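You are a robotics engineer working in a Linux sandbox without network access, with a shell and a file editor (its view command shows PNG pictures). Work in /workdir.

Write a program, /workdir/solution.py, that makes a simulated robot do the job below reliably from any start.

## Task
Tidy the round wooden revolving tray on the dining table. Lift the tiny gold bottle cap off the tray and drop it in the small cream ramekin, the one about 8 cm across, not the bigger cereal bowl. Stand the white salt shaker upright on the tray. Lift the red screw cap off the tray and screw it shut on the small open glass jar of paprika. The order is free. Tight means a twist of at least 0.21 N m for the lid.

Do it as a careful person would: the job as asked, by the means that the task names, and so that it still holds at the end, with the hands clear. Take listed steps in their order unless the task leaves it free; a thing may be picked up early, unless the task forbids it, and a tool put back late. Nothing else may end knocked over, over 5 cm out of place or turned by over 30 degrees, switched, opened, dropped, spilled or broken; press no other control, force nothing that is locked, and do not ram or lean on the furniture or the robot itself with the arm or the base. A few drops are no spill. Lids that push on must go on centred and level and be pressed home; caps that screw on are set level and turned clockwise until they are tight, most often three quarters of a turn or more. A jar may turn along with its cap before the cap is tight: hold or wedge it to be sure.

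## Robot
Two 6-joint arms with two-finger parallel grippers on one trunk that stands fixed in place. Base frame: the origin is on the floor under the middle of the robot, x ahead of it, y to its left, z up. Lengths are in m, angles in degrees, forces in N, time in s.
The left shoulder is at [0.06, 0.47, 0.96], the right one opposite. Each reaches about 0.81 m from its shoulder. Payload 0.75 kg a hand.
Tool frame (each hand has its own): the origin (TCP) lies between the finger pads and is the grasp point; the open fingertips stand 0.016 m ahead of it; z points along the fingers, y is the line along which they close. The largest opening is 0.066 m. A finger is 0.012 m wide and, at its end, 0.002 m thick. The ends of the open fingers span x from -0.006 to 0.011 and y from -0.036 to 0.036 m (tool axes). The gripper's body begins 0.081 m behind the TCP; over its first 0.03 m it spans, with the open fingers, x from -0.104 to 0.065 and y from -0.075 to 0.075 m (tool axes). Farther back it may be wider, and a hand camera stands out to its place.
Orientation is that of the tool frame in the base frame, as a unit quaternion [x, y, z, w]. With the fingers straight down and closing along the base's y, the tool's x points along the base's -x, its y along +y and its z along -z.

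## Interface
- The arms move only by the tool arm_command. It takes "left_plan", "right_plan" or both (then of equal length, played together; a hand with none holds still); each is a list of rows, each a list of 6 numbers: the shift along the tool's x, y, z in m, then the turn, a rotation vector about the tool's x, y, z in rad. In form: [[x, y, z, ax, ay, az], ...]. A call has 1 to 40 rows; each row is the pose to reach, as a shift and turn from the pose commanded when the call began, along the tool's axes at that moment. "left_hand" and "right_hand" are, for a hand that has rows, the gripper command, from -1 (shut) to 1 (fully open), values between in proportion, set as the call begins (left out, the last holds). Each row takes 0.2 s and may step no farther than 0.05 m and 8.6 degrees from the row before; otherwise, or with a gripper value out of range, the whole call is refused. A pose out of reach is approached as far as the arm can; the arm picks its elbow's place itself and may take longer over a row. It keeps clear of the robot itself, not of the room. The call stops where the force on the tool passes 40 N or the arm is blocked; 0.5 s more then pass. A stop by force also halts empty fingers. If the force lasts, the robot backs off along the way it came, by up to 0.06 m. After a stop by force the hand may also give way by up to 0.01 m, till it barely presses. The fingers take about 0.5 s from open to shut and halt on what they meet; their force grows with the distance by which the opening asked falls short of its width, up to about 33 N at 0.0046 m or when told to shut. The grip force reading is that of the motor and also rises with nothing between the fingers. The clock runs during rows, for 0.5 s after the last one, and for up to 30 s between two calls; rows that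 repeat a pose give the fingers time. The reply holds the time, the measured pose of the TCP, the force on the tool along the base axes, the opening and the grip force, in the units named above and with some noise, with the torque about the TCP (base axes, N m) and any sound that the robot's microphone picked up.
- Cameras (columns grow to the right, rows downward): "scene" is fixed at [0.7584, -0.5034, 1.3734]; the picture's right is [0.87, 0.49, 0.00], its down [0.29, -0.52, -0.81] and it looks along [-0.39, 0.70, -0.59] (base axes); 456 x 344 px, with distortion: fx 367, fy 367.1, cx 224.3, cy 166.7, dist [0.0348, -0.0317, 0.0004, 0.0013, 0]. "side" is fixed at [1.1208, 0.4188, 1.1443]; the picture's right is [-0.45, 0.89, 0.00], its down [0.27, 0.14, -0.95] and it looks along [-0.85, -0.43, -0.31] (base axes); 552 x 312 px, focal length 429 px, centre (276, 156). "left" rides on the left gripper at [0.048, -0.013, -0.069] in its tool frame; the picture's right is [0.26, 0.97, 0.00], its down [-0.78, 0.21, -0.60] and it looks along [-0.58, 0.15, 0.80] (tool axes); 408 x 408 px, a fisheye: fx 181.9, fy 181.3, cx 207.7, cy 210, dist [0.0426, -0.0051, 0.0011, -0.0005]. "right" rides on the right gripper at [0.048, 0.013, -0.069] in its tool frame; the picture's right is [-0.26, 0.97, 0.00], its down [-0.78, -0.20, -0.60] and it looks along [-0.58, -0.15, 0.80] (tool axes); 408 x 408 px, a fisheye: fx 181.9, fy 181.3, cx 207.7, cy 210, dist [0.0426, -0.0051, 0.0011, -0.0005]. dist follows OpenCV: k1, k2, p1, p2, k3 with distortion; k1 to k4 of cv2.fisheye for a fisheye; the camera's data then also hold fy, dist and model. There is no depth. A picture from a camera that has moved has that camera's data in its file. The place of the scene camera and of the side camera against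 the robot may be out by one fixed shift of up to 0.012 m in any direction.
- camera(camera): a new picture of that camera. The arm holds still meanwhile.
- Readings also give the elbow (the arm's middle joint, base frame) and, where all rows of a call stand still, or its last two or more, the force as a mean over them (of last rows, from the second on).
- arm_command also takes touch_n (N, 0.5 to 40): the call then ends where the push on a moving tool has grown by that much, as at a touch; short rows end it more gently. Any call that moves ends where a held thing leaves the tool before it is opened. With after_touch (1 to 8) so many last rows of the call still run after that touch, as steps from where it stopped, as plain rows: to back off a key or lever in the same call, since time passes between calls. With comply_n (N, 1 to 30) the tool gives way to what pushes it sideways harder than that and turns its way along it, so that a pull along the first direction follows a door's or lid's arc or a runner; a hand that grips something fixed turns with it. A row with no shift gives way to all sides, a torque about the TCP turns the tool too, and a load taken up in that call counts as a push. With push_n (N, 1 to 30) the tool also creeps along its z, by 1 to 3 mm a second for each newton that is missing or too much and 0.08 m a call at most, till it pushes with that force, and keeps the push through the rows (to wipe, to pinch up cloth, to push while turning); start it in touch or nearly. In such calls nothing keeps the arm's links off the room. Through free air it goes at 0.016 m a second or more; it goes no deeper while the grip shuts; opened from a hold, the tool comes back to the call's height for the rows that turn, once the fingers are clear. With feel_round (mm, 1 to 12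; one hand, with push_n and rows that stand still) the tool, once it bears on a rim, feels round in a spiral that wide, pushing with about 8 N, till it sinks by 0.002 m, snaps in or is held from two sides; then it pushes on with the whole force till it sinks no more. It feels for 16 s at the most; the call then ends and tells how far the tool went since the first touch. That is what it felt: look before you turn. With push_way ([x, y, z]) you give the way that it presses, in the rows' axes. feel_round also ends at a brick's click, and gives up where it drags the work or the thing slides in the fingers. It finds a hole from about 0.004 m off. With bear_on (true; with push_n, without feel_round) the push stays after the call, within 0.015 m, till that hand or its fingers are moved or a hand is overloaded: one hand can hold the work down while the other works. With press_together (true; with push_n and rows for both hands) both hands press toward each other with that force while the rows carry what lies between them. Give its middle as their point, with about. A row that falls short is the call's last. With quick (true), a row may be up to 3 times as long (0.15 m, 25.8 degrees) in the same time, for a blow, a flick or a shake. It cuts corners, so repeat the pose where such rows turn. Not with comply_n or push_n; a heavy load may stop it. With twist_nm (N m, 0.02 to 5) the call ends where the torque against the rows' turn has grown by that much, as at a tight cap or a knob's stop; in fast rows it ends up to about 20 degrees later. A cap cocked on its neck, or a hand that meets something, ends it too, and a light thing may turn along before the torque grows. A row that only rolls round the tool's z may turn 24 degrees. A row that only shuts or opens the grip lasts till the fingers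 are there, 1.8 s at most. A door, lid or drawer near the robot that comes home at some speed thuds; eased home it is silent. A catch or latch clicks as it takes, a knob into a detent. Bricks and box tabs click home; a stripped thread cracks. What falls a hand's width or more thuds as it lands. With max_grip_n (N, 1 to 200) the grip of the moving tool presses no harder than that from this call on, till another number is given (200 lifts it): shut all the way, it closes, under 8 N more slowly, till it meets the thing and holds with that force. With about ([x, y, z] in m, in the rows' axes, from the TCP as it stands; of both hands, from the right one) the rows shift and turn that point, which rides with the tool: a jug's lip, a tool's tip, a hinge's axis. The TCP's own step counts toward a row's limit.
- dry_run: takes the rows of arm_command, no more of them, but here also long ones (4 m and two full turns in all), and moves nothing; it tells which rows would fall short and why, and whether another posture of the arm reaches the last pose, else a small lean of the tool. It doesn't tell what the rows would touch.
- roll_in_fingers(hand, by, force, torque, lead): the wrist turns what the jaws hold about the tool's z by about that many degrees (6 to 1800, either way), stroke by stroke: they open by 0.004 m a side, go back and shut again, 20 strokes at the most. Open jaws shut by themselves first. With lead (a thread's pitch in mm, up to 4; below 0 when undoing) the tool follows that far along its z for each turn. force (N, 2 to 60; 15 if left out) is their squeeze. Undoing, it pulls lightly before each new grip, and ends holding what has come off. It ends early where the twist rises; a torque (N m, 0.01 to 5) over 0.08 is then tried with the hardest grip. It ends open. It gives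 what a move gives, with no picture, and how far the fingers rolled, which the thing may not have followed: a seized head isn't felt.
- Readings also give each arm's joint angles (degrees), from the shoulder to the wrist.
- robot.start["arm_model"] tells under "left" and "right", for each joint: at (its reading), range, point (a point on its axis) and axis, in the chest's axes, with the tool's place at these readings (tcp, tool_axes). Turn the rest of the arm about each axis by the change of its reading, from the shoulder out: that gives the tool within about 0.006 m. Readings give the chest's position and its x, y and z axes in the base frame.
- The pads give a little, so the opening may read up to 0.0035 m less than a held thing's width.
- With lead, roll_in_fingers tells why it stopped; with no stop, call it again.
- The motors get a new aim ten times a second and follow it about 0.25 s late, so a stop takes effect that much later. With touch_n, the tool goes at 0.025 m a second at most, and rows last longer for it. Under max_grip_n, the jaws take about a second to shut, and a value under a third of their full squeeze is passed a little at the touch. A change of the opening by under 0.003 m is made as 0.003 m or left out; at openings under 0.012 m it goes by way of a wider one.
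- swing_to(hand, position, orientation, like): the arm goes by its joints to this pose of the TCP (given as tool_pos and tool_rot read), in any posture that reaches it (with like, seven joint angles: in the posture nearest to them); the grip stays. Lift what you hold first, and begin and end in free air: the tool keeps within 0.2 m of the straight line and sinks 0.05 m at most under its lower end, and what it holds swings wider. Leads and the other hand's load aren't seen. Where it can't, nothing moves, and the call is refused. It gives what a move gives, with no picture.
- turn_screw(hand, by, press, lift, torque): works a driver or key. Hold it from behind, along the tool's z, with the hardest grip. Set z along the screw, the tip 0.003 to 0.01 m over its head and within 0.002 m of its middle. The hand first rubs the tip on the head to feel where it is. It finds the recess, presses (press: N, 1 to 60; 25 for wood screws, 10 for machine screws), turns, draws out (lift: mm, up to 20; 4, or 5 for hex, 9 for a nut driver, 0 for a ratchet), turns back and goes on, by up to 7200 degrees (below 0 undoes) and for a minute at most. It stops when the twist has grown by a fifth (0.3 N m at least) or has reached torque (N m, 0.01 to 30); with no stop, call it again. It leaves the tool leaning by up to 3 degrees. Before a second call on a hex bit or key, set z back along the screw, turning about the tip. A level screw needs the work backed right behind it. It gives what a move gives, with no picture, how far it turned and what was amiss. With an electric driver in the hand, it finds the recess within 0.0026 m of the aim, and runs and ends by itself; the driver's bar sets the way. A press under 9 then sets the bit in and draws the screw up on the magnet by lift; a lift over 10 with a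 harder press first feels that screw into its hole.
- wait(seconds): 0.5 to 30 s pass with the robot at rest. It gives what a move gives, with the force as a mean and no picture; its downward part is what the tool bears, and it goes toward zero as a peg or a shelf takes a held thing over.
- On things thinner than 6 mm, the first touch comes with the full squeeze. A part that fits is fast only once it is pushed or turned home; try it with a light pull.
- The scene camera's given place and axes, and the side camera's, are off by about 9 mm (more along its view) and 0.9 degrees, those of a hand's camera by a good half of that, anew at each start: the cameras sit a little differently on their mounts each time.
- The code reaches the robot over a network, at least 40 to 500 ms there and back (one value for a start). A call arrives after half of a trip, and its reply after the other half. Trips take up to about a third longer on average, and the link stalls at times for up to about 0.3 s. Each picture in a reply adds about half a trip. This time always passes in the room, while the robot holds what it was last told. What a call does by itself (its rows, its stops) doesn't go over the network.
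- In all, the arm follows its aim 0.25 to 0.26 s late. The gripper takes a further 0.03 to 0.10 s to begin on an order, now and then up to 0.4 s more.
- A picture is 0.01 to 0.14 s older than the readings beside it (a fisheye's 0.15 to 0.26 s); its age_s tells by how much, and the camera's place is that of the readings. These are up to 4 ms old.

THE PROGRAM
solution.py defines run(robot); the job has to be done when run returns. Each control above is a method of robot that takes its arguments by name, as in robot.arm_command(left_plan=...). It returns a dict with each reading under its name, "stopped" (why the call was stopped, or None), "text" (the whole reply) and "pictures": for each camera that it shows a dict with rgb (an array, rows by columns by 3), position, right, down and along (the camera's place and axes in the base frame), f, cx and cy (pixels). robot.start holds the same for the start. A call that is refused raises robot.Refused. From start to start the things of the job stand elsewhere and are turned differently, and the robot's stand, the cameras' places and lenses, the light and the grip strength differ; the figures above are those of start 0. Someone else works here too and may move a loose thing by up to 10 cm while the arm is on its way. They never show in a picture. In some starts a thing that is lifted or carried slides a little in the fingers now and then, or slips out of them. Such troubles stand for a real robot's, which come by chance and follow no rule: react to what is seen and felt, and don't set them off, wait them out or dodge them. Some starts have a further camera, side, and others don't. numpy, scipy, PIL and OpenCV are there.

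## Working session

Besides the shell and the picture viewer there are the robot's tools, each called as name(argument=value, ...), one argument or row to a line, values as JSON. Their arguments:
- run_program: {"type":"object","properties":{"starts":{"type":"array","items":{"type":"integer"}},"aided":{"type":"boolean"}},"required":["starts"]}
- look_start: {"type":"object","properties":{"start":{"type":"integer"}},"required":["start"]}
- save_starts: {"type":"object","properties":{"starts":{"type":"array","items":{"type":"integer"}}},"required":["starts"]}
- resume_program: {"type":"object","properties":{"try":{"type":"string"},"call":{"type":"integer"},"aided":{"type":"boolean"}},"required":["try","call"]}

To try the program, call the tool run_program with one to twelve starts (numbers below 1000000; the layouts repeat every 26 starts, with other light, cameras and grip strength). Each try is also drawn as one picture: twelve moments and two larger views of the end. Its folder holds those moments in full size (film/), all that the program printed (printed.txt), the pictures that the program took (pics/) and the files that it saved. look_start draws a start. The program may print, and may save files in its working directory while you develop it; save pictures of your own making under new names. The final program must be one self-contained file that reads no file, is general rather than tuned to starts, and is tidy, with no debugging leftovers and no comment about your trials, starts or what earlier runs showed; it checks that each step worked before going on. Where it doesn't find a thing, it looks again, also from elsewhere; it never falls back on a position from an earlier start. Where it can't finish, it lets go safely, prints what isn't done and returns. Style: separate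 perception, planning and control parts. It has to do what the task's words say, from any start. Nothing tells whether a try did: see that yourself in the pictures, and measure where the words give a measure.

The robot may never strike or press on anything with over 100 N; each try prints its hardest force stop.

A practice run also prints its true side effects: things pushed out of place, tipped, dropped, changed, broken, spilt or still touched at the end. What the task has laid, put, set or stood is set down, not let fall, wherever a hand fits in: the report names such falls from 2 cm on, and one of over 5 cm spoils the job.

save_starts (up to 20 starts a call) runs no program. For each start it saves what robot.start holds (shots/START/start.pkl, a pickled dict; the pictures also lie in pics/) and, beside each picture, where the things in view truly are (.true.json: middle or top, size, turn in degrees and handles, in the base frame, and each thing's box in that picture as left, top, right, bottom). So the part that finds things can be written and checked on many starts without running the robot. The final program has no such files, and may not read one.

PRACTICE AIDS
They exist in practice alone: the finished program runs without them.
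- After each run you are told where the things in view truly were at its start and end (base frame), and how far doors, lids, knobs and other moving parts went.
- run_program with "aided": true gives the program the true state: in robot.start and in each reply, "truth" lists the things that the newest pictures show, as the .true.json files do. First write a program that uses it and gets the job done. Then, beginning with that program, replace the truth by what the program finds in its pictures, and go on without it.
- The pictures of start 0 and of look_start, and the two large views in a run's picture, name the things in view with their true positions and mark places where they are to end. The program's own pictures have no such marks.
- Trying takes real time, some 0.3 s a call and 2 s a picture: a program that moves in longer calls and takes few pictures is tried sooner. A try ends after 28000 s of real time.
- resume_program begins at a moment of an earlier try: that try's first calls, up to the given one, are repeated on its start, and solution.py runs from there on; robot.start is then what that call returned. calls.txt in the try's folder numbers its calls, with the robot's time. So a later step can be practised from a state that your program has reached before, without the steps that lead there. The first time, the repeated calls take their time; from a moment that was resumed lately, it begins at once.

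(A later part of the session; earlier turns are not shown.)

```bash
cd /workdir/dev; wc -l src/*.py; cat src/a_head.py src/b_geom.py src/c_cam.py
```

```text
   22 src/a_head.py
  126 src/b_geom.py
  166 src/c_cam.py
  148 src/d_find.py
  299 src/e_plan.py
  224 src/f_ctrl.py
  405 src/g_job.py
 1390 total
"""Tidy the revolving tray: bottle cap into the ramekin, red cap onto the jar, salt shaker onto the tray.

Lengths are in metres and angles in radians. Poses are 4 x 4 matrices in the table frame: the
robot's base frame, raised so that the table top is z = 0.
"""
import itertools
import re
from typing import Callable, NamedTuple

import cv2
import numpy as np
from scipy.spatial.transform import Rotation

SIDES = ("left", "right")
UP = np.array([0.0, 0.0, 1.0])
DEG = np.pi / 180


class Trouble(Exception):
    """A step could not be done."""


# ======================================================================================
# Geometry
# ======================================================================================

def unit(v):
    return v / np.maximum(np.linalg.norm(v, axis=-1, keepdims=True), 1e-12)


def wrap(angle):
    return (angle + np.pi) % (2 * np.pi) - np.pi


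def turn(rotvec):
    return cv2.Rodrigues(np.asarray(rotvec, float))[0]


def rotvec_of(matrix):
    return Rotation.from_matrix(matrix).as_rotvec()


def make_pose(position, rotation=np.eye(3)):
    pose = np.eye(4)
    pose[:3, :3], pose[:3, 3] = rotation, position
    return pose


def inverse(pose):
    return make_pose(-pose[:3, :3].T @ pose[:3, 3], pose[:3, :3].T)


def carry(pose, points):
    return np.asarray(points, float) @ pose[:3, :3].T + pose[:3, 3]


def raised(pose, height):
    return make_pose(height * UP) @ pose


def apart(first, second):
    """The distance between points as seen from above."""
    return np.linalg.norm(np.asarray(first)[..., :2] - np.asarray(second)[..., :2], axis=-1)


def heading(origin, point):
    """The direction from origin to point as seen from above."""
    return np.arctan2(point[1] - origin[1], point[0] - origin[0])


def spokes(angles):
    return np.stack([np.cos(angles), np.sin(angles), np.zeros_like(angles)], -1)


def circle(middle, radius):
    """Points on a level circle."""
    return middle + radius * spokes(np.linspace(0, 2 * np.pi, 12 + int(radius * 800), endpoint=False))


def swivel(pivot, rotvec):
    """The motion that turns by rotvec about the point pivot."""
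    rotation = turn(rotvec)
    return make_pose(pivot - rotation @ pivot, rotation)


def between(start, end):
    """The shift and rotation vector, along the table frame's axes, from one pose to another."""
    return np.r_[end[:3, 3] - start[:3, 3], rotvec_of(end[:3, :3] @ start[:3, :3].T)]


def nudged(pose, step):
    return make_pose(pose[:3, 3] + step[:3], turn(step[3:]) @ pose[:3, :3])


def from_axes(axes):
    """The rotation nearest to three rounded axes."""
    u, _, vt = np.linalg.svd(np.array(axes, float).T)
    return u @ vt


class Chain:
    """The kinematics of one arm, in the base frame."""

    def __init__(self, model, chest):
        real = [i for i, axis in enumerate(model["axis"]) if any(axis)]
        self.index = real
        self.rest = np.array(model["at"])[real] * DEG
        self.limits = np.array(model["range"])[real] * DEG
        self.points = np.array(model["point"])[real] + chest
        self.axes = unit(np.array(model["axis"])[real])
        self.tool = make_pose(np.array(model["tcp"]) + chest, from_axes(model["tool_axes"]))
        self.shoulder = self.points[1]
        self.hand_length = np.linalg.norm(self.tool[:3, 3] - self.points[4])
        self.span = np.linalg.norm(np.diff(self.points[[1, 2, 4]], axis=0), axis=1).sum()

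    def forward(self, angles):
        """The tool's pose, the joints' places and the joints' axes."""
        motion, points, axes = np.eye(4), [], []
        for point, axis, angle in zip(self.points, self.axes, angles - self.rest):
            points.append(carry(motion, point))
            axes.append(motion[:3, :3] @ axis)
            motion = motion @ swivel(point, axis * angle)
        return motion @ self.tool, np.array(points), np.array(axes)

    def slopes(self, angles):
        """The tool's pose, and how it shifts and turns with each joint."""
        tool, points, axes = self.forward(angles)
        return tool, np.vstack([np.cross(axes, tool[:3, 3] - points).T, axes.T])

    def solve(self, pose, angles):
        """The joint angles near the given ones that bring the tool to pose."""
        for _ in range(40):
            tool, slopes = self.slopes(angles)
            error = between(tool, pose)
            if np.abs(error).max() < 1e-5:
                break
            step = np.linalg.solve(slopes.T @ slopes + 1e-5 * np.eye(6), slopes.T @ error)
            angles = angles + step / max(1.0, np.abs(step).max() / 0.3)
        return angles

    def blend(self, pose, angles):
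        """The joint angles that best agree with a rounded reading of the pose and of the angles."""
        tool, slopes = self.slopes(angles)
        weight = np.repeat([1 / 0.0001, 1 / (0.07 * DEG)], 3) ** 2
        normal = slopes.T @ (slopes * weight[:, None]) + np.eye(6) / (0.035 * DEG) ** 2
        return angles + np.linalg.solve(normal, slopes.T @ (weight * between(tool, pose)))


# ======================================================================================
# Perception: cameras and calibration
# ======================================================================================

class View:
    """A picture with its camera's lens and place."""

    FINGER_TIP = np.array([(x, y, 0.018) for x in (-0.004, 0.005) for y in (-0.002, 0.005)])
    FINGER_ROOT = np.array([(x, y, -0.055) for x in (-0.026, 0.025) for y in (-0.001, 0.04)])

    def __init__(self, picture):
        self.rgb = np.ascontiguousarray(picture["rgb"])
        self.pose = make_pose(picture["position"], from_axes([picture[k] for k in ("right", "down", "along")]))
        self.focal = np.array([picture["f"], picture.get("fy", picture["f"])], float)
        self.centre = np.array([picture["cx"], picture["cy"]], float)
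        self.fisheye = picture.get("model") == "fisheye"
        self.dist = np.array(picture.get("dist", np.zeros(5)), float)
        self.clear = np.ones(self.rgb.shape[:2], np.uint8)    # 1 where the hand hides nothing

    @property
    def eye(self):
        return self.pose[:3, 3]

    def _bend(self, angle):
        return 1 + sum(k * angle ** (2 * i + 2) for i, k in enumerate(self.dist))

    def project(self, points):
        local = (np.asarray(points, float) - self.eye) @ self.pose[:3, :3]
        if self.fisheye:
            radius = np.hypot(local[..., 0], local[..., 1]) + 1e-12
            angle = np.minimum(np.arctan2(radius, local[..., 2]), 1.6)
            flat = local[..., :2] * (angle * self._bend(angle) / radius)[..., None]
        else:
            k1, k2, p1, p2, k3 = self.dist
            x, y = np.moveaxis(np.clip(local[..., :2] / np.maximum(local[..., 2:], 1e-6), -1.2, 1.2), -1, 0)
            r2 = x * x + y * y
            gain = 1 + r2 * (k1 + r2 * (k2 + r2 * k3))
            flat = np.stack([x * gain + 2 * p1 * x * y + p2 * (r2 + 2 * x * x),
                             y * gain + p1 * (r2 + 2 * y * y) + 2 * p2 * x * y], -1)
        return flat * self.focal + self.centre

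    def bearings(self, pixels):
        """Unit rays through the pixels of a hand camera, along the camera's own axes."""
        flat = (np.asarray(pixels, float) - self.centre) / self.focal
        angle = bent = np.linalg.norm(flat, axis=-1, keepdims=True) + 1e-12
        for _ in range(8):
            angle = bent / self._bend(angle)
        return np.concatenate([flat * np.sin(angle) / bent, np.cos(angle)], -1)

    def hide_hand(self, tool, gap):
        """Blanks out a hand camera's dark border, its own hand and a small thing between the fingers."""
        rays = self.bearings(np.moveaxis(np.indices(self.clear.shape)[::-1], 0, -1))
        self.clear[(rays[..., 2] < 0.47) | (rays @ self.pose[:3, :3].T @ tool[:3, 2] < 0.25)] = 0
        share = np.linspace(0, 1, 30)[:, None, None]
        finger = (1 - share) * self.FINGER_TIP + share * self.FINGER_ROOT + (0, gap / 2, 0)
        pieces = [piece * (1, mirror, 1) for piece in np.hstack([finger[:-1], finger[1:]]) for mirror in (1, -1)]
        if gap < 0.045:
            pieces.append(np.vstack([circle(height * UP, gap / 2 + 0.003) for height in (gap - 0.042, 0.018)]))
        for piece in pieces:
            corners = np.round(self.project(carry(tool, piece))).astype(np.int32)
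            cv2.fillConvexPoly(self.clear, cv2.convexHull(corners), 0)

    def sample(self, points):
        """The colours seen at a grid of points, and whether each is in clear view."""
        columns, rows = np.moveaxis(self.project(points).astype(np.float32), -1, 0)
        return (cv2.remap(self.rgb, columns, rows, cv2.INTER_LINEAR),
                cv2.remap(self.clear, columns, rows, cv2.INTER_NEAREST).astype(np.float32))


class Calibration:
    """What the readings get wrong: each joint's zero, each hand camera's mount, the table's height.

    Features matched between the hand cameras' pictures must be seen along rays that meet, and
    those on the table top must meet in one level plane.
    """

    SPREAD = np.r_[np.tile([2 * DEG] * 6 + [0.004] * 3 + [0.35 * DEG] * 3, 2), 0.01]
    USUAL_TABLE_HEIGHT = 0.75

    def __init__(self, chains):
        self.chains = chains
        self.values = np.zeros(len(self.SPREAD))
        self.height_errors = dict.fromkeys(SIDES, 0.0)    # what each hand has found by touch

    def _of(self, side):
        return self.values[12 * SIDES.index(side):][:12]

    def to_table(self, side):
        return make_pose(-(self.USUAL_TABLE_HEIGHT + self.values[-1] + self.height_errors[side]) * UP)

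    def zeros(self, side):
        return self._of(side)[:6]

    def tool_pose(self, side, angles):
        return self.to_table(side) @ self.chains[side].forward(angles + self.zeros(side))[0]

    def camera_pose(self, side, angles, read_pose):
        mount = inverse(self.chains[side].forward(angles)[0]) @ read_pose
        return self.tool_pose(side, angles) @ nudged(mount, self._of(side)[6:])

    def fit(self, shots):
        """Fits to shots, a list of (side, joint angles, view as read); gives the agreeing matches' count."""
        features = [self._features(view) for _, _, view in shots]
        for gate, scales in ((0.2, (0.06, 0.04, 0.02, 0.01, 0.006, 0.004, 0.003)), (0.02, (0.003,) + (0.002,) * 5)):
            matches = self._match(features, self._poses(shots), gate)
            for scale in scales:
                self._improve(shots, matches, scale, with_table=gate < 0.1)
        return int((np.abs(self._misfit(shots, matches)[0]) < 0.004).sum())

    def _poses(self, shots):
        return np.array([self.camera_pose(side, angles, view.pose) for side, angles, view in shots])

    @staticmethod
    def _features(view):
        lit = (cv2.medianBlur(view.rgb.max(2), 9) > 60).astype(np.uint8)
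        sift = cv2.SIFT_create(1200, contrastThreshold=0.008, edgeThreshold=8, enable_precise_upscale=True)
        points, looks = sift.detectAndCompute(cv2.cvtColor(view.rgb, cv2.COLOR_RGB2GRAY),
                                              cv2.erode(lit, np.ones((7, 7), np.uint8)))
        if len(points) < 2:
            return np.zeros((0, 3)), np.zeros((0, 128))
        return view.bearings([p.pt for p in points]), np.sqrt(looks / looks.sum(1, keepdims=True))

    @staticmethod
    def _match(features, poses, gate):
        found = [np.zeros((0, 8))]
        for i, j in itertools.combinations(range(len(poses)), 2):
            (rays_i, looks_i), (rays_j, looks_j) = features[i], features[j]
            if not (len(rays_i) and len(rays_j)):
                continue
            planes = unit(np.cross(rays_i @ poses[i, :3, :3].T, poses[j, :3, 3] - poses[i, :3, 3]))
            unlike = np.sqrt(np.maximum(0, 2 - 2 * looks_i @ looks_j.T))
            unlike[np.abs(planes @ poses[j, :3, :3] @ rays_j.T) > gate] = 9
            best, second = np.partition(unlike, 1, axis=1)[:, :2].T
            mate = unlike.argmin(1)
            keep = (best < 0.8 * second) & (best < 0.45) & (unlike.argmin(0)[mate] == np.arange(len(mate)))
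            keep &= np.linalg.norm(rays_i - rays_j[mate], axis=1) > 0.02    # else it rides with the hand
            found.append(np.c_[np.tile([i, j], (keep.sum(), 1)), rays_i[keep], rays_j[mate[keep]]])
        return np.vstack(found)

    def _misfit(self, shots, matches):
        """For each match, as angles: by how much its rays miss each other, and miss on the table top."""
        poses = self._poses(shots)
        first, second = poses[matches[:, 0].astype(int)], poses[matches[:, 1].astype(int)]
        u = np.einsum("nij,nj->ni", first[:, :3, :3], matches[:, 2:5])
        v = np.einsum("nij,nj->ni", second[:, :3, :3], matches[:, 5:8])
        base = second[:, :3, 3] - first[:, :3, 3]
        across_u, across_v = np.cross(base, u), np.cross(base, v)
        miss = (across_u * v).sum(1) / np.sqrt((across_u ** 2 + across_v ** 2).sum(1) + 1e-12)
        on_table = u * (first[:, 2, 3] / np.maximum(-u[:, 2], 1e-3))[:, None]
        along = (np.cross(unit(on_table - base), v) * unit(across_u)).sum(1) / 2
        return miss, np.where((u[:, 2] < -0.5) & (v[:, 2] < -0.5), along, 1.0)

    def _improve(self, shots, matches, scale, with_table):
        misfit = np.concatenate(self._misfit(shots, matches))
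        weight = 1 / (1 + (misfit / scale) ** 2) ** 2
        weight[len(matches):] *= weight[:len(matches)] * with_table
        weight /= (3 * scale) ** 2
        slopes = np.zeros((len(misfit), len(self.values)))
        for k in range(len(self.values)):
            self.values[k] += 1e-6
            slopes[:, k] = (np.concatenate(self._misfit(shots, matches)) - misfit) / 1e-6
            self.values[k] -= 1e-6
        normal = slopes.T @ (slopes * weight[:, None]) + np.diag(self.SPREAD ** -2)
        self.values -= np.linalg.solve(normal, slopes.T @ (weight * misfit) + self.values / self.SPREAD ** 2)
```

```bash
cd /workdir/dev; cat src/d_find.py
```

```text
# ======================================================================================
# Perception: finding the things
# ======================================================================================

def ramp(value, nothing, full):
    return np.clip((value - nothing) / (full - nothing), 0, 1)


def hue_and_chroma(rgb):
    """Hue from 0 (red) to 1 (yellow), and chroma from 0 (grey) to 1, for warm colours."""
    red, green, blue = np.moveaxis(rgb.astype(np.float32), -1, 0)
    return (green - blue) / np.maximum(red - blue, 1), (red - blue) / np.maximum(red, 1)


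def red(rgb):
    hue, chroma = hue_and_chroma(rgb)
    return ramp(hue, 0.36, 0.26) * ramp(chroma, 0.08, 0.18)


def glossy_red(rgb):
    return np.maximum(red(rgb), 0.75 * ramp(rgb.min(-1), 190.0, 220.0))


def pale(rgb):
    return ramp(np.abs(hue_and_chroma(rgb)[1]), 0.42, 0.28) * ramp(rgb.max(-1), 80.0, 130.0)


def glossy_gold(rgb):
    hue, chroma = hue_and_chroma(rgb)
    return np.maximum(ramp(hue, 0.25, 0.55), ramp(chroma, 0.2, 0.1)) * ramp(rgb.max(-1), 50.0, 80.0)


def wooden(rgb):
    hue, chroma = hue_and_chroma(rgb)
    return ramp(np.abs(hue - 0.5), 0.25, 0.15) * ramp(chroma, 0.25, 0.4)


class Shape(NamedTuple):
    """A round thing, and how it is known from above: by a circular edge and by a coloured patch."""

    name: str
    radius: float
    height: float
    edge: tuple         # height and radius
    patch: tuple        # height and radius
    tint: Callable
    convincing: float   # the least score that counts as seeing it in a single picture


TRAY = Shape("tray", 0.165, 0.040, (0.027, 0.155), (0.027, 0.14), wooden, 0.25)
CAP = Shape("bottle cap", 0.0145, 0.006, (0.005, 0.0138), (0.006, 0.010), glossy_gold, 0.45)
LID = Shape("red cap", 0.0195, 0.018, (0.017, 0.019), (0.018, 0.015), glossy_red, 0.45)
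RAMEKIN = Shape("ramekin", 0.042, 0.041, (0.040, 0.041), (0.038, 0.034), pale, 0.42)
SHAKER = Shape("salt shaker", 0.021, 0.082, (0.069, 0.0155), (0.072, 0.011), pale, 0.5)
JAR = Shape("jar", 0.0215, 0.1005, (0.099, 0.0165), (0.050, 0.012), red, 0.24)
CAPPED_JAR = Shape("capped jar", 0.0215, 0.106, (0.105, 0.019), (0.106, 0.016), glossy_red, 0.45)
TRAY_FLOOR = 0.027


def edge_directions(rgb):
    """The edges of a picture as complex numbers: the angle is twice the normal's, the size up to 1."""
    lab = cv2.GaussianBlur(cv2.cvtColor(rgb, cv2.COLOR_RGB2Lab) * np.float32([0.6, 1.5, 1.5]), (0, 0), 0.9)
    slope = (cv2.Sobel(lab, -1, 0, 1) + 1j * cv2.Sobel(lab, -1, 1, 0)) / 8
    return (slope ** 2).sum(-1) / ((np.abs(slope) ** 2).sum(-1) + 3.0 ** 2)


def level_grid(middle, half, step):
    """Points in the level plane through middle, up to half away along x and along y."""
    xs, ys = (c + step * np.arange(-round(h / step), round(h / step) + 1) for c, h in zip(middle, half))
    return np.stack(np.meshgrid(xs, ys, middle[2], indexing="ij"), -1)[:, :, 0]


def score_places(shape, views, middle, half, step):
    """A grid of places for the thing's foot, and how well its edge and patch show at each, up to 1."""
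    count = int(shape.edge[1] / step) + 4
    offsets = step * (np.arange(-count, count + 1)[:, None] + 1j * np.arange(-count, count + 1))
    ring = np.exp(-0.5 * ((np.abs(offsets) - shape.edge[1]) / (0.5 * step + 0.0002)) ** 2)
    ring, radial = ring / ring.sum(), np.exp(2j * np.angle(offsets))
    disc = (np.abs(offsets) <= shape.patch[1]) / (np.abs(offsets) <= shape.patch[1]).sum()
    grid = level_grid(middle, np.add(half, count * step), step)
    fit, tint, weights = np.zeros((3,) + grid.shape[:2])
    for view in views:
        rgb, clear = view.sample(grid + shape.edge[0] * UP)
        clear = cv2.erode(clear, np.ones((3, 3)))
        edges, edge_seen = edge_directions(rgb) * clear, cv2.filter2D(clear, -1, ring)
        rgb, clear = view.sample(grid + shape.patch[0] * UP)
        patch_seen = cv2.filter2D(clear, -1, disc)
        sight = view.eye - grid - shape.edge[0] * UP
        weight = (ramp(edge_seen, 0.4, 0.9) * ramp(patch_seen, 0.2, 0.7)
                  * ramp(unit(sight)[..., 2], 0.45, 0.8) / (sight ** 2).sum(-1))
        fit += weight / np.maximum(edge_seen, 0.4) * (cv2.filter2D(edges.real, -1, ring * radial.real)
                                                      + cv2.filter2D(edges.imag, -1, ring * radial.imag))
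        tint += weight / np.maximum(patch_seen, 0.2) * cv2.filter2D(shape.tint(rgb) * clear, -1, disc)
        weights += weight
    inner = (slice(count, -count),) * 2
    return grid[inner], (np.maximum(fit, 0) * tint ** 2 / (weights + 1.0) ** 3)[inner]


def red_edge(view, points, outward, reach):
    """How far along outward from each point a red thing ends, and how sharply."""
    along = np.arange(-reach, reach, 0.0001)
    rgb = view.sample(points[:, None] + along[:, None] * outward[:, None])[0]
    fall = -np.gradient(cv2.GaussianBlur(rgb @ np.array([1.0, -2.0, 1.0]), (0, 0), 3, sigmaY=0.1), axis=1)
    return along[fall.argmax(1)], np.maximum(fall.max(1), 1e-6)


def robust_fit(slopes, values, weights, prior=0.0):
    """Least squares that pays little heed to values which are off by over a few tenths of a millimetre."""
    solution = np.zeros(slopes.shape[1])
    for scale in (0.004, 0.002, 0.001, 0.0005, 0.0003):
        weighted = slopes.T * weights / (1 + ((values - slopes @ solution) / scale) ** 2)
        solution = np.linalg.solve(weighted @ slopes + np.diag(prior + np.full(len(solution), 1e-6)), weighted @ values)
    return solution, np.mean(np.abs(values - slopes @ solution) < 0.0005)


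def jar_axis(view, place):
    """The jar's place, from the disc of paprika that shows through its mouth from straight above."""
    outward, middle, radius = spokes(np.arange(0, 360, 5) * DEG), place + 0.07 * UP, 0.0142
    for reach in (0.005, 0.002):
        offsets, sharpness = red_edge(view, middle + radius * outward, outward, reach)
        change, agreement = robust_fit(np.c_[outward[:, :2], np.ones(len(outward))], offsets, sharpness)
        middle, radius = middle + (*change[:2], 0), radius + change[2]
    return middle - 0.07 * UP if agreement > 0.6 else None


def held_lid(view, lid):
    """The pose of the held red cap's foot, from its near lower edge and its far upper edge."""
    fan = heading((0, 0), carry(inverse(lid), view.eye)) + np.arange(-54, 55, 3) * DEG
    outward = np.vstack([spokes(fan), -spokes(fan)])
    points = np.vstack([LID.radius * spokes(fan), 0.017 * UP - 0.0188 * spokes(fan)])
    for reach in (0.009, 0.003, 0.0015):
        offsets, sharpness = red_edge(view, carry(lid, points), outward @ lid[:3, :3].T, reach)
        sight = points - carry(inverse(lid), view.eye)
        slopes = np.c_[outward[:, :2], -(outward * sight).sum(1) / sight[:, 2]]
        shift, agreement = robust_fit(slopes, offsets, sharpness / sharpness.mean(), prior=np.array([0, 0, 0.3]))
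        lid = lid @ make_pose(shift)
    return lid if agreement > 0.6 else None


def gold_share(view, ramekin):
    """How much of what shows through the ramekin's mouth is gold rather than cream."""
    grid = level_grid(ramekin + RAMEKIN.height * UP, (0.04, 0.04), 0.0007)
    rgb, clear = view.sample(grid)
    inside = (apart(grid, ramekin) < 0.033) & (clear > 0)
    chroma = hue_and_chroma(rgb)[1][inside]
    return np.mean(chroma > np.median(chroma) + 0.2) if inside.any() else 0.0
```

```bash
cd /workdir/dev; cat src/e_plan.py
```

```text
# ======================================================================================
# Planning
# ======================================================================================

EASY_REACH, FULL_REACH = 0.578, 0.59    # from shoulder to wrist, for fine work and on the way
FINGERTIPS = 0.016
FULL_GAP = 0.066


def hand_pose(arm, point, tilt=0.0, yaw=0.0, lean=0.0):
    """The tool at point, fingers down, then tilted away from the shoulder, leant aside and turned by yaw."""
    facing = turn((heading(arm.shoulder, point) + yaw) * UP)
    return make_pose(point, facing @ turn([lean, 0, 0]) @ turn([0, np.pi - tilt, 0]))


def stance(arm, pose):
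    """The tool's heading and distance from the shoulder, its height, tilt, yaw and lean."""
    point = pose[:3, 3]
    towards = heading(arm.shoulder, point)
    yaw, lean, pitch = Rotation.from_matrix(turn(-towards * UP) @ pose[:3, :3] @ turn([0, np.pi, 0])).as_euler("ZXY")
    return np.array([towards, apart(point, arm.shoulder), point[2], -pitch, yaw, lean])


def wrist_from_shoulder(arm, pose):
    return pose[:3, 3] - arm.chain.hand_length * pose[:3, 2] - arm.shoulder


def easy(arm, pose):
    return np.linalg.norm(wrist_from_shoulder(arm, pose)) < EASY_REACH


def within_reach(arm, pose):
    """The pose, drawn toward the shoulder as far as the arm's length asks for."""
    out = wrist_from_shoulder(arm, pose)
    excess = np.hypot(*out[:2]) - np.sqrt(max(FULL_REACH ** 2 - out[2] ** 2, 0))
    return make_pose(-max(excess, 0) * unit(out * (1, 1, 0))) @ pose


def backed(arm, pose, distance):
    return within_reach(arm, pose @ make_pose(-distance * UP))


def line(start, end, step):
    """Poses from start to end along a straight line, at most step apart."""
    whole = between(start, end)
    count = int(max(np.linalg.norm(whole[:3]) / step, np.linalg.norm(whole[3:]) / (7.5 * DEG))) + 1
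    return [nudged(start, whole * (k + 1) / count) for k in range(count)]


def arc(arm, start, end, step=0.04):
    """Poses from start to end along an arc round the shoulder, which keeps the way within reach."""
    first, last = stance(arm, start), stance(arm, end)
    change = last - first
    length = np.linalg.norm(change[:3] * (max(first[1], last[1]), 1, 1))
    count = int(max(length / step, np.linalg.norm(change[3:] + (0, change[0], 0)) / (8 * DEG))) + 1
    return [within_reach(arm, hand_pose(arm, arm.shoulder * (1, 1, 0) + distance * spokes(towards) + z * UP, *angles))
            for towards, distance, z, *angles in np.linspace(first, last, count + 1)[1:]]


def yaws_at(tilt):
    """The turns of the hand about the vertical that the wrist allows at a tilt."""
    most = max(150 * DEG - 2.2 * tilt, 0) // (10 * DEG) + 1e-6
    return np.arange(-int(most), int(most) + 1) * 10 * DEG


# Where the left hand takes its first pictures: x, y, z, tilt, yaw, lean. The right hand mirrors it.
SURVEY = ((0.30, 0.28, 0.27, 0, 0, 0), (0.34, 0.16, 0.22, 0, -50, 0), (0.42, 0.17, 0.26, -10, 35, 7),
          (0.53, 0.24, 0.24, 0, -15, 0), (0.58, 0.30, 0.27, 2, -80, 12), (0.52, 0.38, 0.30, 10, -35, -15),
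          (0.42, 0.34, 0.33, -15, 20, 18), (0.31, 0.40, 0.30, 0, -70, 0), (0.31, 0.47, 0.33, 0, 0, 0))


def survey_pose(arm, stop):
    x, y, z, tilt, yaw, lean = stop
    mirror = 1 if arm.side == "left" else -1
    return hand_pose(arm, np.array([x, mirror * y, z]), tilt * DEG, mirror * yaw * DEG, mirror * lean * DEG)


def hand_boxes(gap):
    """The left half of the hand as boxes in the tool frame, the fingertip first: low and high corners."""
    inner = gap / 2
    return np.array([[(-0.007, inner, 0.004), (0.008, inner + 0.006, FINGERTIPS)],
                     [(-0.011, inner, -0.012), (0.012, inner + 0.014, 0.004)],
                     [(-0.019, inner, -0.040), (0.019, inner + 0.028, -0.012)],
                     [(-0.028, inner, -0.081), (0.028, inner + 0.040, -0.040)],
                     [(0.030, 0.0, -0.111), (0.065, 0.030, -0.062)],
                     [(-0.104, 0.0, -0.140), (0.0, 0.030, -0.081)],
                     [(-0.040, 0.0, -0.111), (0.040, 0.075, -0.081)],
                     [(-0.040, 0.0, -0.240), (0.040, 0.040, -0.111)]])


def hand_points(pose, gap):
    """Points all over the hand."""
    points = [list(itertools.product(*np.linspace(low, high, 4).T)) for low, high in hand_boxes(gap)]
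    return carry(pose, np.vstack([np.vstack(points) * (1, mirror, 1) for mirror in (1, -1)]))


# Where each thing is gripped: at what height above its foot, and how far ahead of the TCP.
BITES = {CAP: (0.003, 0.013), LID: (0.008, 0.008), CAPPED_JAR: (0.097, 0.008), SHAKER: (0.058, 0.002)}


def grip_pose(arm, shape, place, tilt, yaw):
    height, ahead = BITES[shape]
    return hand_pose(arm, place + height * UP, tilt, yaw) @ make_pose(-ahead * UP)


def swept(pose, axis, angle):
    """Poses that take the tool clockwise by angle round the upright through the point axis."""
    return [swivel(axis, -part * UP) @ pose for part in np.linspace(0, angle, int(abs(angle) / (8 * DEG)) + 2)[1:]]


class Load(NamedTuple):
    """A thing in the hand."""

    shape: Shape
    origin: np.ndarray   # where it stood
    tilt: float          # the hand's tilt at which it is upright
    hang: float          # how far its foot then lies below the TCP
    foot: np.ndarray     # its foot's pose in the tool frame


class Choice(NamedTuple):
    """A pose for an arm, with what else the plan has settled."""

    cost: float
    arm: object
    pose: np.ndarray
    detail: object = None


def cheapest(choices):
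    return min((choice for choice in choices if choice), key=lambda choice: choice.cost, default=None)


def tilts_to(most):
    return np.arange(0, most + 1, 3) * DEG


def tight_spot(room):
    """The cost of having little room, in the measure of degrees of tilt."""
    return np.where(room > 0.001, 3000 * np.maximum(0.012 - room, 0), np.inf)


class Scene:
    """Where the things stand, and where that leaves room for a hand."""

    MIDDLE, HALF = np.array([0.52, -0.05, 0.0]), (0.36, 0.6)    # the part of the table that the arms can reach
    PLANK_FRONT, PLANK_TOP = 0.18, 0.08                         # what the arms stand on
    TIGHTENING_STROKE = 60 * DEG

    def __init__(self):
        self.places = {}

    def ground(self, points):
        return TRAY_FLOOR * (apart(points, self.places[TRAY]) < TRAY.radius)

    def best_place(self, shape, views, middle, half, step):
        """The likeliest free place for a thing, on the table or on the tray, and its score."""
        best, tray = (None, 0.0), self.places.get(TRAY)
        areas = [(middle * (1, 1, 0), half)]
        if shape is not TRAY:
            areas.append((tray + TRAY_FLOOR * UP, (TRAY.radius,) * 2))
        for centre, extent in areas:
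            grid, scores = score_places(shape, views, centre, extent, step)
            scores[(np.abs(grid - middle)[..., :2] > half).any(-1)] = 0
            if shape is not TRAY:
                inside = apart(grid, tray) < TRAY.edge[1] - shape.edge[1] + 0.005
                scores[~inside if centre[2] else apart(grid, tray) < TRAY.radius] = 0
                for other in set(self.places) - {shape, TRAY}:
                    scores[apart(grid, self.places[other]) < other.radius] = 0
            if scores.max() > best[1]:
                best = grid.reshape(-1, 3)[scores.argmax()], scores.max()
        return best

    def _obstacles(self, arm, without):
        points = [circle(self.places[TRAY] + TRAY.height * UP, radius) for radius in (TRAY.edge[1], TRAY.radius)]
        for shape in set(self.places) - {TRAY, without}:
            points += [circle(self.places[shape] + share * shape.height * UP, shape.radius) for share in (0.6, 1.0)]
        points.append([(self.PLANK_FRONT, y, self.PLANK_TOP) for y in np.arange(-0.6, 0.6, 0.015)])
        points += [circle(arm.shoulder + z * UP, 0.06) for z in (-0.08, -0.04, 0.0, 0.04)]
        return np.vstack(points)

    def room(self, arm, poses, gap=FULL_GAP, without=None, load=None, others=None):
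        """For each pose, how far the hand and its load stay from all else; the fingertips may meet the ground."""
        poses, boxes = np.array(poses), hand_boxes(gap)
        points = self._obstacles(arm, without) if others is None else others
        offsets = points - poses[:, None, :3, 3]
        local = offsets @ poses[:, :3, :3]
        local[..., 1] = np.abs(local[..., 1])
        room = np.min([np.linalg.norm(local - np.clip(local, *box), axis=-1).min(1) for box in boxes], axis=0)
        corners = np.array([(x, mirror * y, z) for box in boxes[2:] for x, y, z in itertools.product(*box.T)
                            for mirror in (1, -1)]) @ poses[:, :3, :3].transpose(0, 2, 1) + poses[:, None, :3, 3]
        room = np.minimum(room, (corners[..., 2] - self.ground(corners)).min(1))
        if load:
            beside = np.linalg.norm(offsets[..., :2], axis=-1) - load.shape.radius
            room = np.minimum(room, np.maximum(beside, -offsets[..., 2] - load.hang).min(1))
            room = np.minimum(room, poses[:, 2, 3] - load.hang - self.ground(poses[:, :3, 3]))
        return room

    def route(self, arm, goal):
        """The lowest clear way to goal, as a rise and an arc that ends at goal or above it."""
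        start = arm.pose
        lowest = max(min(start[2, 3], goal[2, 3]), TRAY.height + FINGERTIPS)
        for height in np.arange(lowest, max(lowest, 0.25) + 0.01, 0.01):
            top, over = (within_reach(arm, raised(pose, max(height - pose[2, 3], 0))) for pose in (start, goal))
            if self.room(arm, [top] + arc(arm, top, over, 0.01), arm.gap, load=arm.load).min() > 0.014:
                break
        return top, over

    def grip(self, arm, shape, place, tilt, gap=FULL_GAP):
        """The best pose with this tilt for taking or leaving a thing at place, if there is one."""
        poses = {yaw: grip_pose(arm, shape, place, tilt, yaw) for yaw in yaws_at(tilt)}
        poses = {yaw: pose for yaw, pose in poses.items() if easy(arm, pose)}
        if not poses:
            return None
        room = np.min([self.room(arm, [backed(arm, pose, distance) for pose in poses.values()], gap, shape)
                       for distance in (0.0, 0.03, 0.07)], axis=0)
        costs = (tilt + 0.05 * np.abs(list(poses))) / DEG + tight_spot(room)
        return cheapest(Choice(cost, arm, pose) for cost, pose in zip(costs, poses.values()) if np.isfinite(cost))

    def transfer(self, arm, shape, place, goals, most_tilt):
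        """The best grip from which a thing can be left upright at one of goals; earlier goals are better."""
        choices = []
        for tilt in tilts_to(most_tilt):
            if choices and tilt / DEG > cheapest(choices).cost:
                break
            take = self.grip(arm, shape, place, tilt)
            for rank, goal in enumerate(goals if take else ()):
                leave = self.grip(arm, shape, goal, tilt)
                if leave:
                    choices.append(take._replace(cost=take.cost + leave.cost - tilt / DEG + 6 * rank, detail=goal))
        return cheapest(choices)

    def drop(self, arm):
        """The best pose for letting the bottle cap go in the ramekin's mouth."""
        choices = []
        for tilt, height in itertools.product(tilts_to(75)[::2], np.arange(0.025, 0.08, 0.008)):
            if not choices or tilt / DEG + 800 * height < cheapest(choices).cost:
                choice = self.grip(arm, CAP, self.places[RAMEKIN] + height * UP, tilt, gap=2 * CAP.radius + 0.01)
                choices += [choice._replace(cost=choice.cost + 800 * height)] if choice else []
        return cheapest(choices)

    def overlook(self, arm, place, seat):
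        """A pose much like seat, but with the hand's camera straight above the jar at place."""
        towards = hand_pose(arm, place)[:3, :3]
        rotations = [seat[:3, :3]] + [towards @ turn([0, -tilt, 0]) @ turn(roll * DEG * UP)
                                      for tilt in tilts_to(45) for roll in range(-120, 121, 30)]
        choices = []
        for rotation in rotations:
            pose = make_pose(place + (JAR.height + 0.105) * UP - rotation @ arm.eye, rotation)
            if easy(arm, pose) and -0.1 < -rotation[2, 0] < 0.22 and self.room(arm, [pose], arm.gap)[0] > 0.008:
                choices.append(Choice(np.linalg.norm(between(seat, pose)[3:]), arm, pose))
        return cheapest(choices)

    def screw_stroke(self, arm, place):
        """The grip on the capped jar from which the hand can sweep clockwise, and by what angle."""
        for tilt in tilts_to(39):
            poses = [grip_pose(arm, CAPPED_JAR, place, tilt, yaw) for yaw in yaws_at(tilt)]
            room = self.room(arm, poses, 2 * LID.radius + 0.016, CAPPED_JAR)
            usable = [easy(arm, pose) and free > 0.003 for pose, free in zip(poses, room)]
            runs = [list(run) for good, run in itertools.groupby(range(len(poses)), usable.__getitem__) if good]
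            run = max(runs, key=len, default=[])
            if len(run) > 6:
                return Choice(tilt / DEG, arm, poses[run[-1]], (len(run) - 1) * 10 * DEG)
        return None

    def meeting(self, arm, holder):
        """Where over the tray one hand, holding the jar by its cap, meets the other, which takes its body.

        The pose is the start of a clockwise stroke; the detail is the holder's pose.
        """
        tray, tilt, choices = self.places[TRAY], arm.load.tilt, []
        spots = [spot for spot in level_grid(tray, (0.12, 0.12), 0.02).reshape(-1, 3) if apart(spot, tray) < 0.125]
        for spot, height in itertools.product(spots, (0.07, 0.08, 0.09)):
            hold = hand_pose(holder, spot + (height + 0.037) * UP, 85 * DEG)
            if easy(holder, hold) and easy(arm, grip_pose(arm, CAPPED_JAR, spot + (height + 0.05) * UP, tilt, 0)):
                room = self.room(holder, [backed(holder, hold, distance) for distance in (0, 0.03, 0.07)]).min()
                cost = 100 * apart(spot, arm.load.origin) + 100 * apart(spot, tray) + 300 * height + tight_spot(room - 0.003)
                choices.append(Choice(cost, holder, hold, spot + height * UP))
        for choice in sorted((choice for choice in choices if np.isfinite(choice.cost)), key=lambda choice: choice.cost):
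            poses = [grip_pose(arm, CAPPED_JAR, choice.detail, tilt, yaw) for yaw in yaws_at(tilt)]
            room = self.room(arm, poses, 2 * LID.radius + 0.016, others=hand_points(choice.pose, FULL_GAP))
            room = np.minimum(room, 0.02) * [easy(arm, pose) for pose in poses] - 1e-4 * np.abs(yaws_at(tilt))
            strokes = np.lib.stride_tricks.sliding_window_view(room, round(self.TIGHTENING_STROKE / (10 * DEG)) + 1)
            if strokes.min(1).max() > 0.005:
                return Choice(choice.cost, arm, poses[strokes.min(1).argmax() + strokes.shape[1] - 1], choice.pose)
        return None

    def tray_stroke(self, arm, angle):
        """The poses in which the shut fingertips, pressed on the tray, take it round anticlockwise by angle."""
        tray = self.places[TRAY] + TRAY_FLOOR * UP
        riders = [place for shape, place in self.places.items() if shape is not TRAY and place[2] > 0]
        for tilt, first in itertools.product(tilts_to(33), np.arange(0, 360, 10) * DEG):
            tips = tray + 0.09 * spokes(first + np.linspace(0, angle, int(abs(angle) / (8 * DEG)) + 2))
            poses = [hand_pose(arm, tip, tilt) @ make_pose(-FINGERTIPS * UP) for tip in tips]
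            if all(easy(arm, pose) for pose in poses) and all(apart(tips[0], place) > 0.05 for place in riders):
                return Choice(tilt / DEG, arm, poses[0], poses[1:])
        return None
```

```bash
cd /workdir/dev; cat src/f_ctrl.py
```

```text
# ======================================================================================
# Control
# ======================================================================================

class Friction:
    """How far a joint's command must lie beyond its angle: a sag, and a lag along the way it moves.

    Both are learnt, joint by joint, from where moves in free air end.
    """

    SAG = np.array([0.0, -1.2, -0.2, 0.0, -0.1, 0.0]) * DEG
    LAG = np.array([0.12, 1.05, 0.35, 0.15, 0.18, 0.18]) * DEG

    def __init__(self):
        self.state = np.c_[self.SAG, self.LAG]
        self.doubt = np.array([np.diag([(0.5 * DEG) ** 2, (0.25 * lag) ** 2]) for lag in self.LAG])
        self.way = np.zeros(6)

    def head(self, step):
        """Notes a step of the joints; gives the way in which each now bears, from -1 to 1."""
        self.way = np.clip(self.way + step / (0.08 * DEG), -1, 1)
        return self.way

    def offset(self, way):
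        return self.state[:, 0] + self.state[:, 1] * way

    def unsettle(self, sag, lag=0.0):
        self.doubt[:, 0, 0] += sag ** 2
        self.doubt[:, 1, 1] += lag ** 2

    def learn(self, shortfall, travel):
        self.unsettle((0.04 + travel) * self.LAG + 0.02 * DEG, (0.02 + 0.4 * travel) * self.LAG)
        for joint in np.flatnonzero(np.abs(self.way) == 1):
            slope, doubt = np.array([1.0, self.way[joint]]), self.doubt[joint]
            gain = doubt @ slope / (slope @ doubt @ slope + ((0.08 + travel) * DEG) ** 2)
            self.state[joint] += gain * np.clip(shortfall[joint], -2 * self.LAG[joint], 2 * self.LAG[joint])
            doubt -= np.outer(gain, slope @ doubt)
        self.state[:, 1] = np.clip(self.state[:, 1], 0.4 * self.LAG, 2 * self.LAG)


class Arm:
    """One arm, spoken to in true poses."""

    STIFFNESS = np.array([40.0, 170.0, 150.0, 10.0, 35.0, 10.0])    # of the joints, in N m a radian

    def __init__(self, rig, side):
        self.rig, self.side = rig, side
        self.chain = rig.calibration.chains[side]
        self.friction = Friction()
        self.aim = self._read_pose()    # the pose last commanded, as the motors reckon it
        self.eye = None                 # the camera's place in the tool frame
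        self.load = None

    def _reading(self, name):
        return np.array(self.rig.readings[f"{self.side}_{name}"], float)

    def _read_pose(self):
        return make_pose(self._reading("tool_pos"), Rotation.from_quat(self._reading("tool_rot")).as_matrix())

    @property
    def angles(self):
        return self.chain.blend(self._read_pose(), self._reading("joint angles")[self.chain.index] * DEG)

    @property
    def pose(self):
        return self.rig.calibration.tool_pose(self.side, self.angles)

    @property
    def shoulder(self):
        return carry(self.rig.calibration.to_table(self.side), self.chain.shoulder)

    @property
    def gap(self):
        return float(self._reading("finger_gap"))

    @property
    def twist(self):
        """The torque on the tool against a clockwise roll."""
        return float(-self._reading("torque") @ self.pose[:3, 2])

    def resume(self, commands, stop):
        """Works out the command at which a stop has left the arm: on the stopped row's line, or where it stands."""
        row, stands = re.search(r"row (\d+)", stop), self._read_pose()
        if row and "row's line" in stop:
            start, end = ([self.aim] + commands)[int(row[1]) - 1:][:2]
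            step, scale = between(start, end), np.repeat([1.0, 0.01], 3)
            share = (scale * step) @ between(start, stands) / max((scale * step) @ step, 1e-12)
            stands = nudged(start, np.clip(share, 0, 1) * step)
        self.aim = stands
        self.friction.unsettle(0.3 * Friction.LAG)

    def angles_for(self, pose, near):
        zeros = self.rig.calibration.zeros(self.side)
        return self.chain.solve(inverse(self.rig.calibration.to_table(self.side)) @ pose, near + zeros) - zeros

    def swing(self, pose):
        """Goes to pose joint by joint with the elbow bent upward, also out of a full stretch."""
        angles = self.angles_for(pose, np.r_[self.angles[0], 0, 90 * DEG, 0, 90 * DEG, 0])
        self.aim, like = self.chain.forward(angles)[0], np.zeros(7)
        like[self.chain.index] = angles / DEG
        self.rig.readings.update(self.rig.robot.swing_to(
            hand=self.side, position=self.aim[:3, 3].tolist(), like=like.tolist(),
            orientation=Rotation.from_matrix(self.aim[:3, :3]).as_quat().tolist()))

    def commands(self, poses, press):
        """The motor poses that bring the tool through the poses, pressing down with a force; the last joint angles."""
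        friction, path = self.friction, [self.angles]
        for pose in poses:
            path.append(self.angles_for(pose, path[-1]))
        before = friction.way
        offsets = [friction.offset((before + friction.head(path[1] - path[0])) / 2)]
        offsets += [friction.offset(friction.head(end - start)) for start, end in zip(path, path[1:])]
        rows = [self.chain.forward(angles + offset - press * self.chain.slopes(angles)[1][2] / self.STIFFNESS)[0]
                for angles, offset in zip(path, offsets)]
        return self._spaced(rows + rows[-1:]), path[-1]

    def _spaced(self, commands):
        """The commands with more in between, so that no row is too long."""
        result, last = [], self.aim
        for command in commands:
            step = between(last, command)
            count = int(max(np.linalg.norm(step[:3]) / 0.049, np.linalg.norm(step[3:]) / (8.5 * DEG))) + 1
            result += [nudged(last, step * (k + 1) / count) for k in range(count)]
            last = command
        return result

    def rows(self, commands):
        steps = [inverse(self.aim) @ command for command in commands]
        return [np.r_[step[:3, 3], rotvec_of(step[:3, :3])].tolist() for step in steps]

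    def follow(self, poses, **options):
        """Goes through the poses in free air."""
        self.rig.move({self: poses}, **options)

    def go(self, pose, step=0.02, **options):
        """Goes straight to pose in free air."""
        self.follow(line(self.pose, pose, step), **options)

    def work(self, poses, press=0.0, **options):
        """Goes through the poses in touch with something; tells whether a touch or twist asked for has stopped it."""
        stop = self.rig.play({self: self.commands(poses, press)[0]}, **options)
        if stop and "as was asked" not in stop:
            raise Trouble(f"the {self.side} arm was stopped ({stop})")
        return bool(stop)

    def lower_to_touch(self, pose, depth):
        """Goes down gently through pose and on by depth at most; tells whether it met something."""
        return self.work([raised(pose, -depth)], touch_n=6)

    def settle(self, pose, within=0.001, tries=4):
        """Corrects the command until the tool truly stands at pose, in free air."""
        for _ in range(tries):
            error = between(self.pose, pose)
            if np.linalg.norm(error[:3] * (1, 1, 0.5)) < within and np.linalg.norm(error[3:]) < 10 * within:
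                return
            self.go(pose)

    def grip(self, gap, **options):
        """Opens or shuts the fingers to gap while the arm stands."""
        options[f"{self.side}_hand"] = float(np.clip(2 * gap / FULL_GAP - 1, -1, 1))
        self.rig.play({self: [self.aim] * 2}, **options)

    def holds(self, shape):
        """Whether the shut fingers stand as far apart as the thing is wide."""
        return 1.3 * shape.radius < self.gap < 2 * shape.radius + 0.004

    def look(self):
        view = self.rig.picture(self.side)
        self.place_view(view, self.angles, self.gap)
        return view

    def place_view(self, view, angles, gap):
        """Puts a picture taken at these joint angles where its camera truly was."""
        tool = self.rig.calibration.tool_pose(self.side, angles)
        view.pose = self.rig.calibration.camera_pose(self.side, angles, view.pose)
        view.hide_hand(tool, gap)
        self.eye = carry(inverse(tool), view.eye)


class Rig:
    """The robot: its readings, its calibration and its two arms."""

    CHUNK = 40

    def __init__(self, robot):
        self.robot = robot
        self.readings = dict(robot.start)
        chest = np.array(robot.start["chest position"])
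        self.calibration = Calibration({side: Chain(robot.start["arm_model"][side], chest) for side in SIDES})
        self.arms = {side: Arm(self, side) for side in SIDES}

    def picture(self, camera):
        return View(self.robot.camera(camera=camera)["pictures"][camera])

    def move(self, paths, **options):
        """Takes arms along their paths together, through free air."""
        starts = {arm: arm.pose for arm in paths}
        plans = {arm: arm.commands(poses, 0.0) for arm, poses in paths.items()}
        stop = self.play({arm: plan[0] for arm, plan in plans.items()}, **options)
        if stop:
            raise Trouble(f"a move was stopped ({stop})")
        for arm, (_, angles) in plans.items():
            arm.friction.learn(angles - arm.angles, np.linalg.norm(between(starts[arm], arm.pose)[:3]))

    def play(self, commands, **options):
        """Plays lists of motor poses, one for each arm that is to move; gives the reason for a stop."""
        count = max(map(len, commands.values()))
        commands = {arm: poses + poses[-1:] * (count - len(poses)) for arm, poses in commands.items()}
        for first in range(0, count, self.CHUNK):
            parts = {arm: poses[first:first + self.CHUNK] for arm, poses in commands.items()}
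            plans = {f"{arm.side}_plan": arm.rows(part) for arm, part in parts.items()}
            reply = self.robot.arm_command(**plans, **options)
            self.readings.update(reply)
            stop = reply["stopped"] or next((key for key in reply if "out of reach" in key), None)
            for arm, part in parts.items():
                if stop:
                    arm.resume(part, stop)
                else:
                    arm.aim = part[-1]
            if stop:
                return stop
        return None
```

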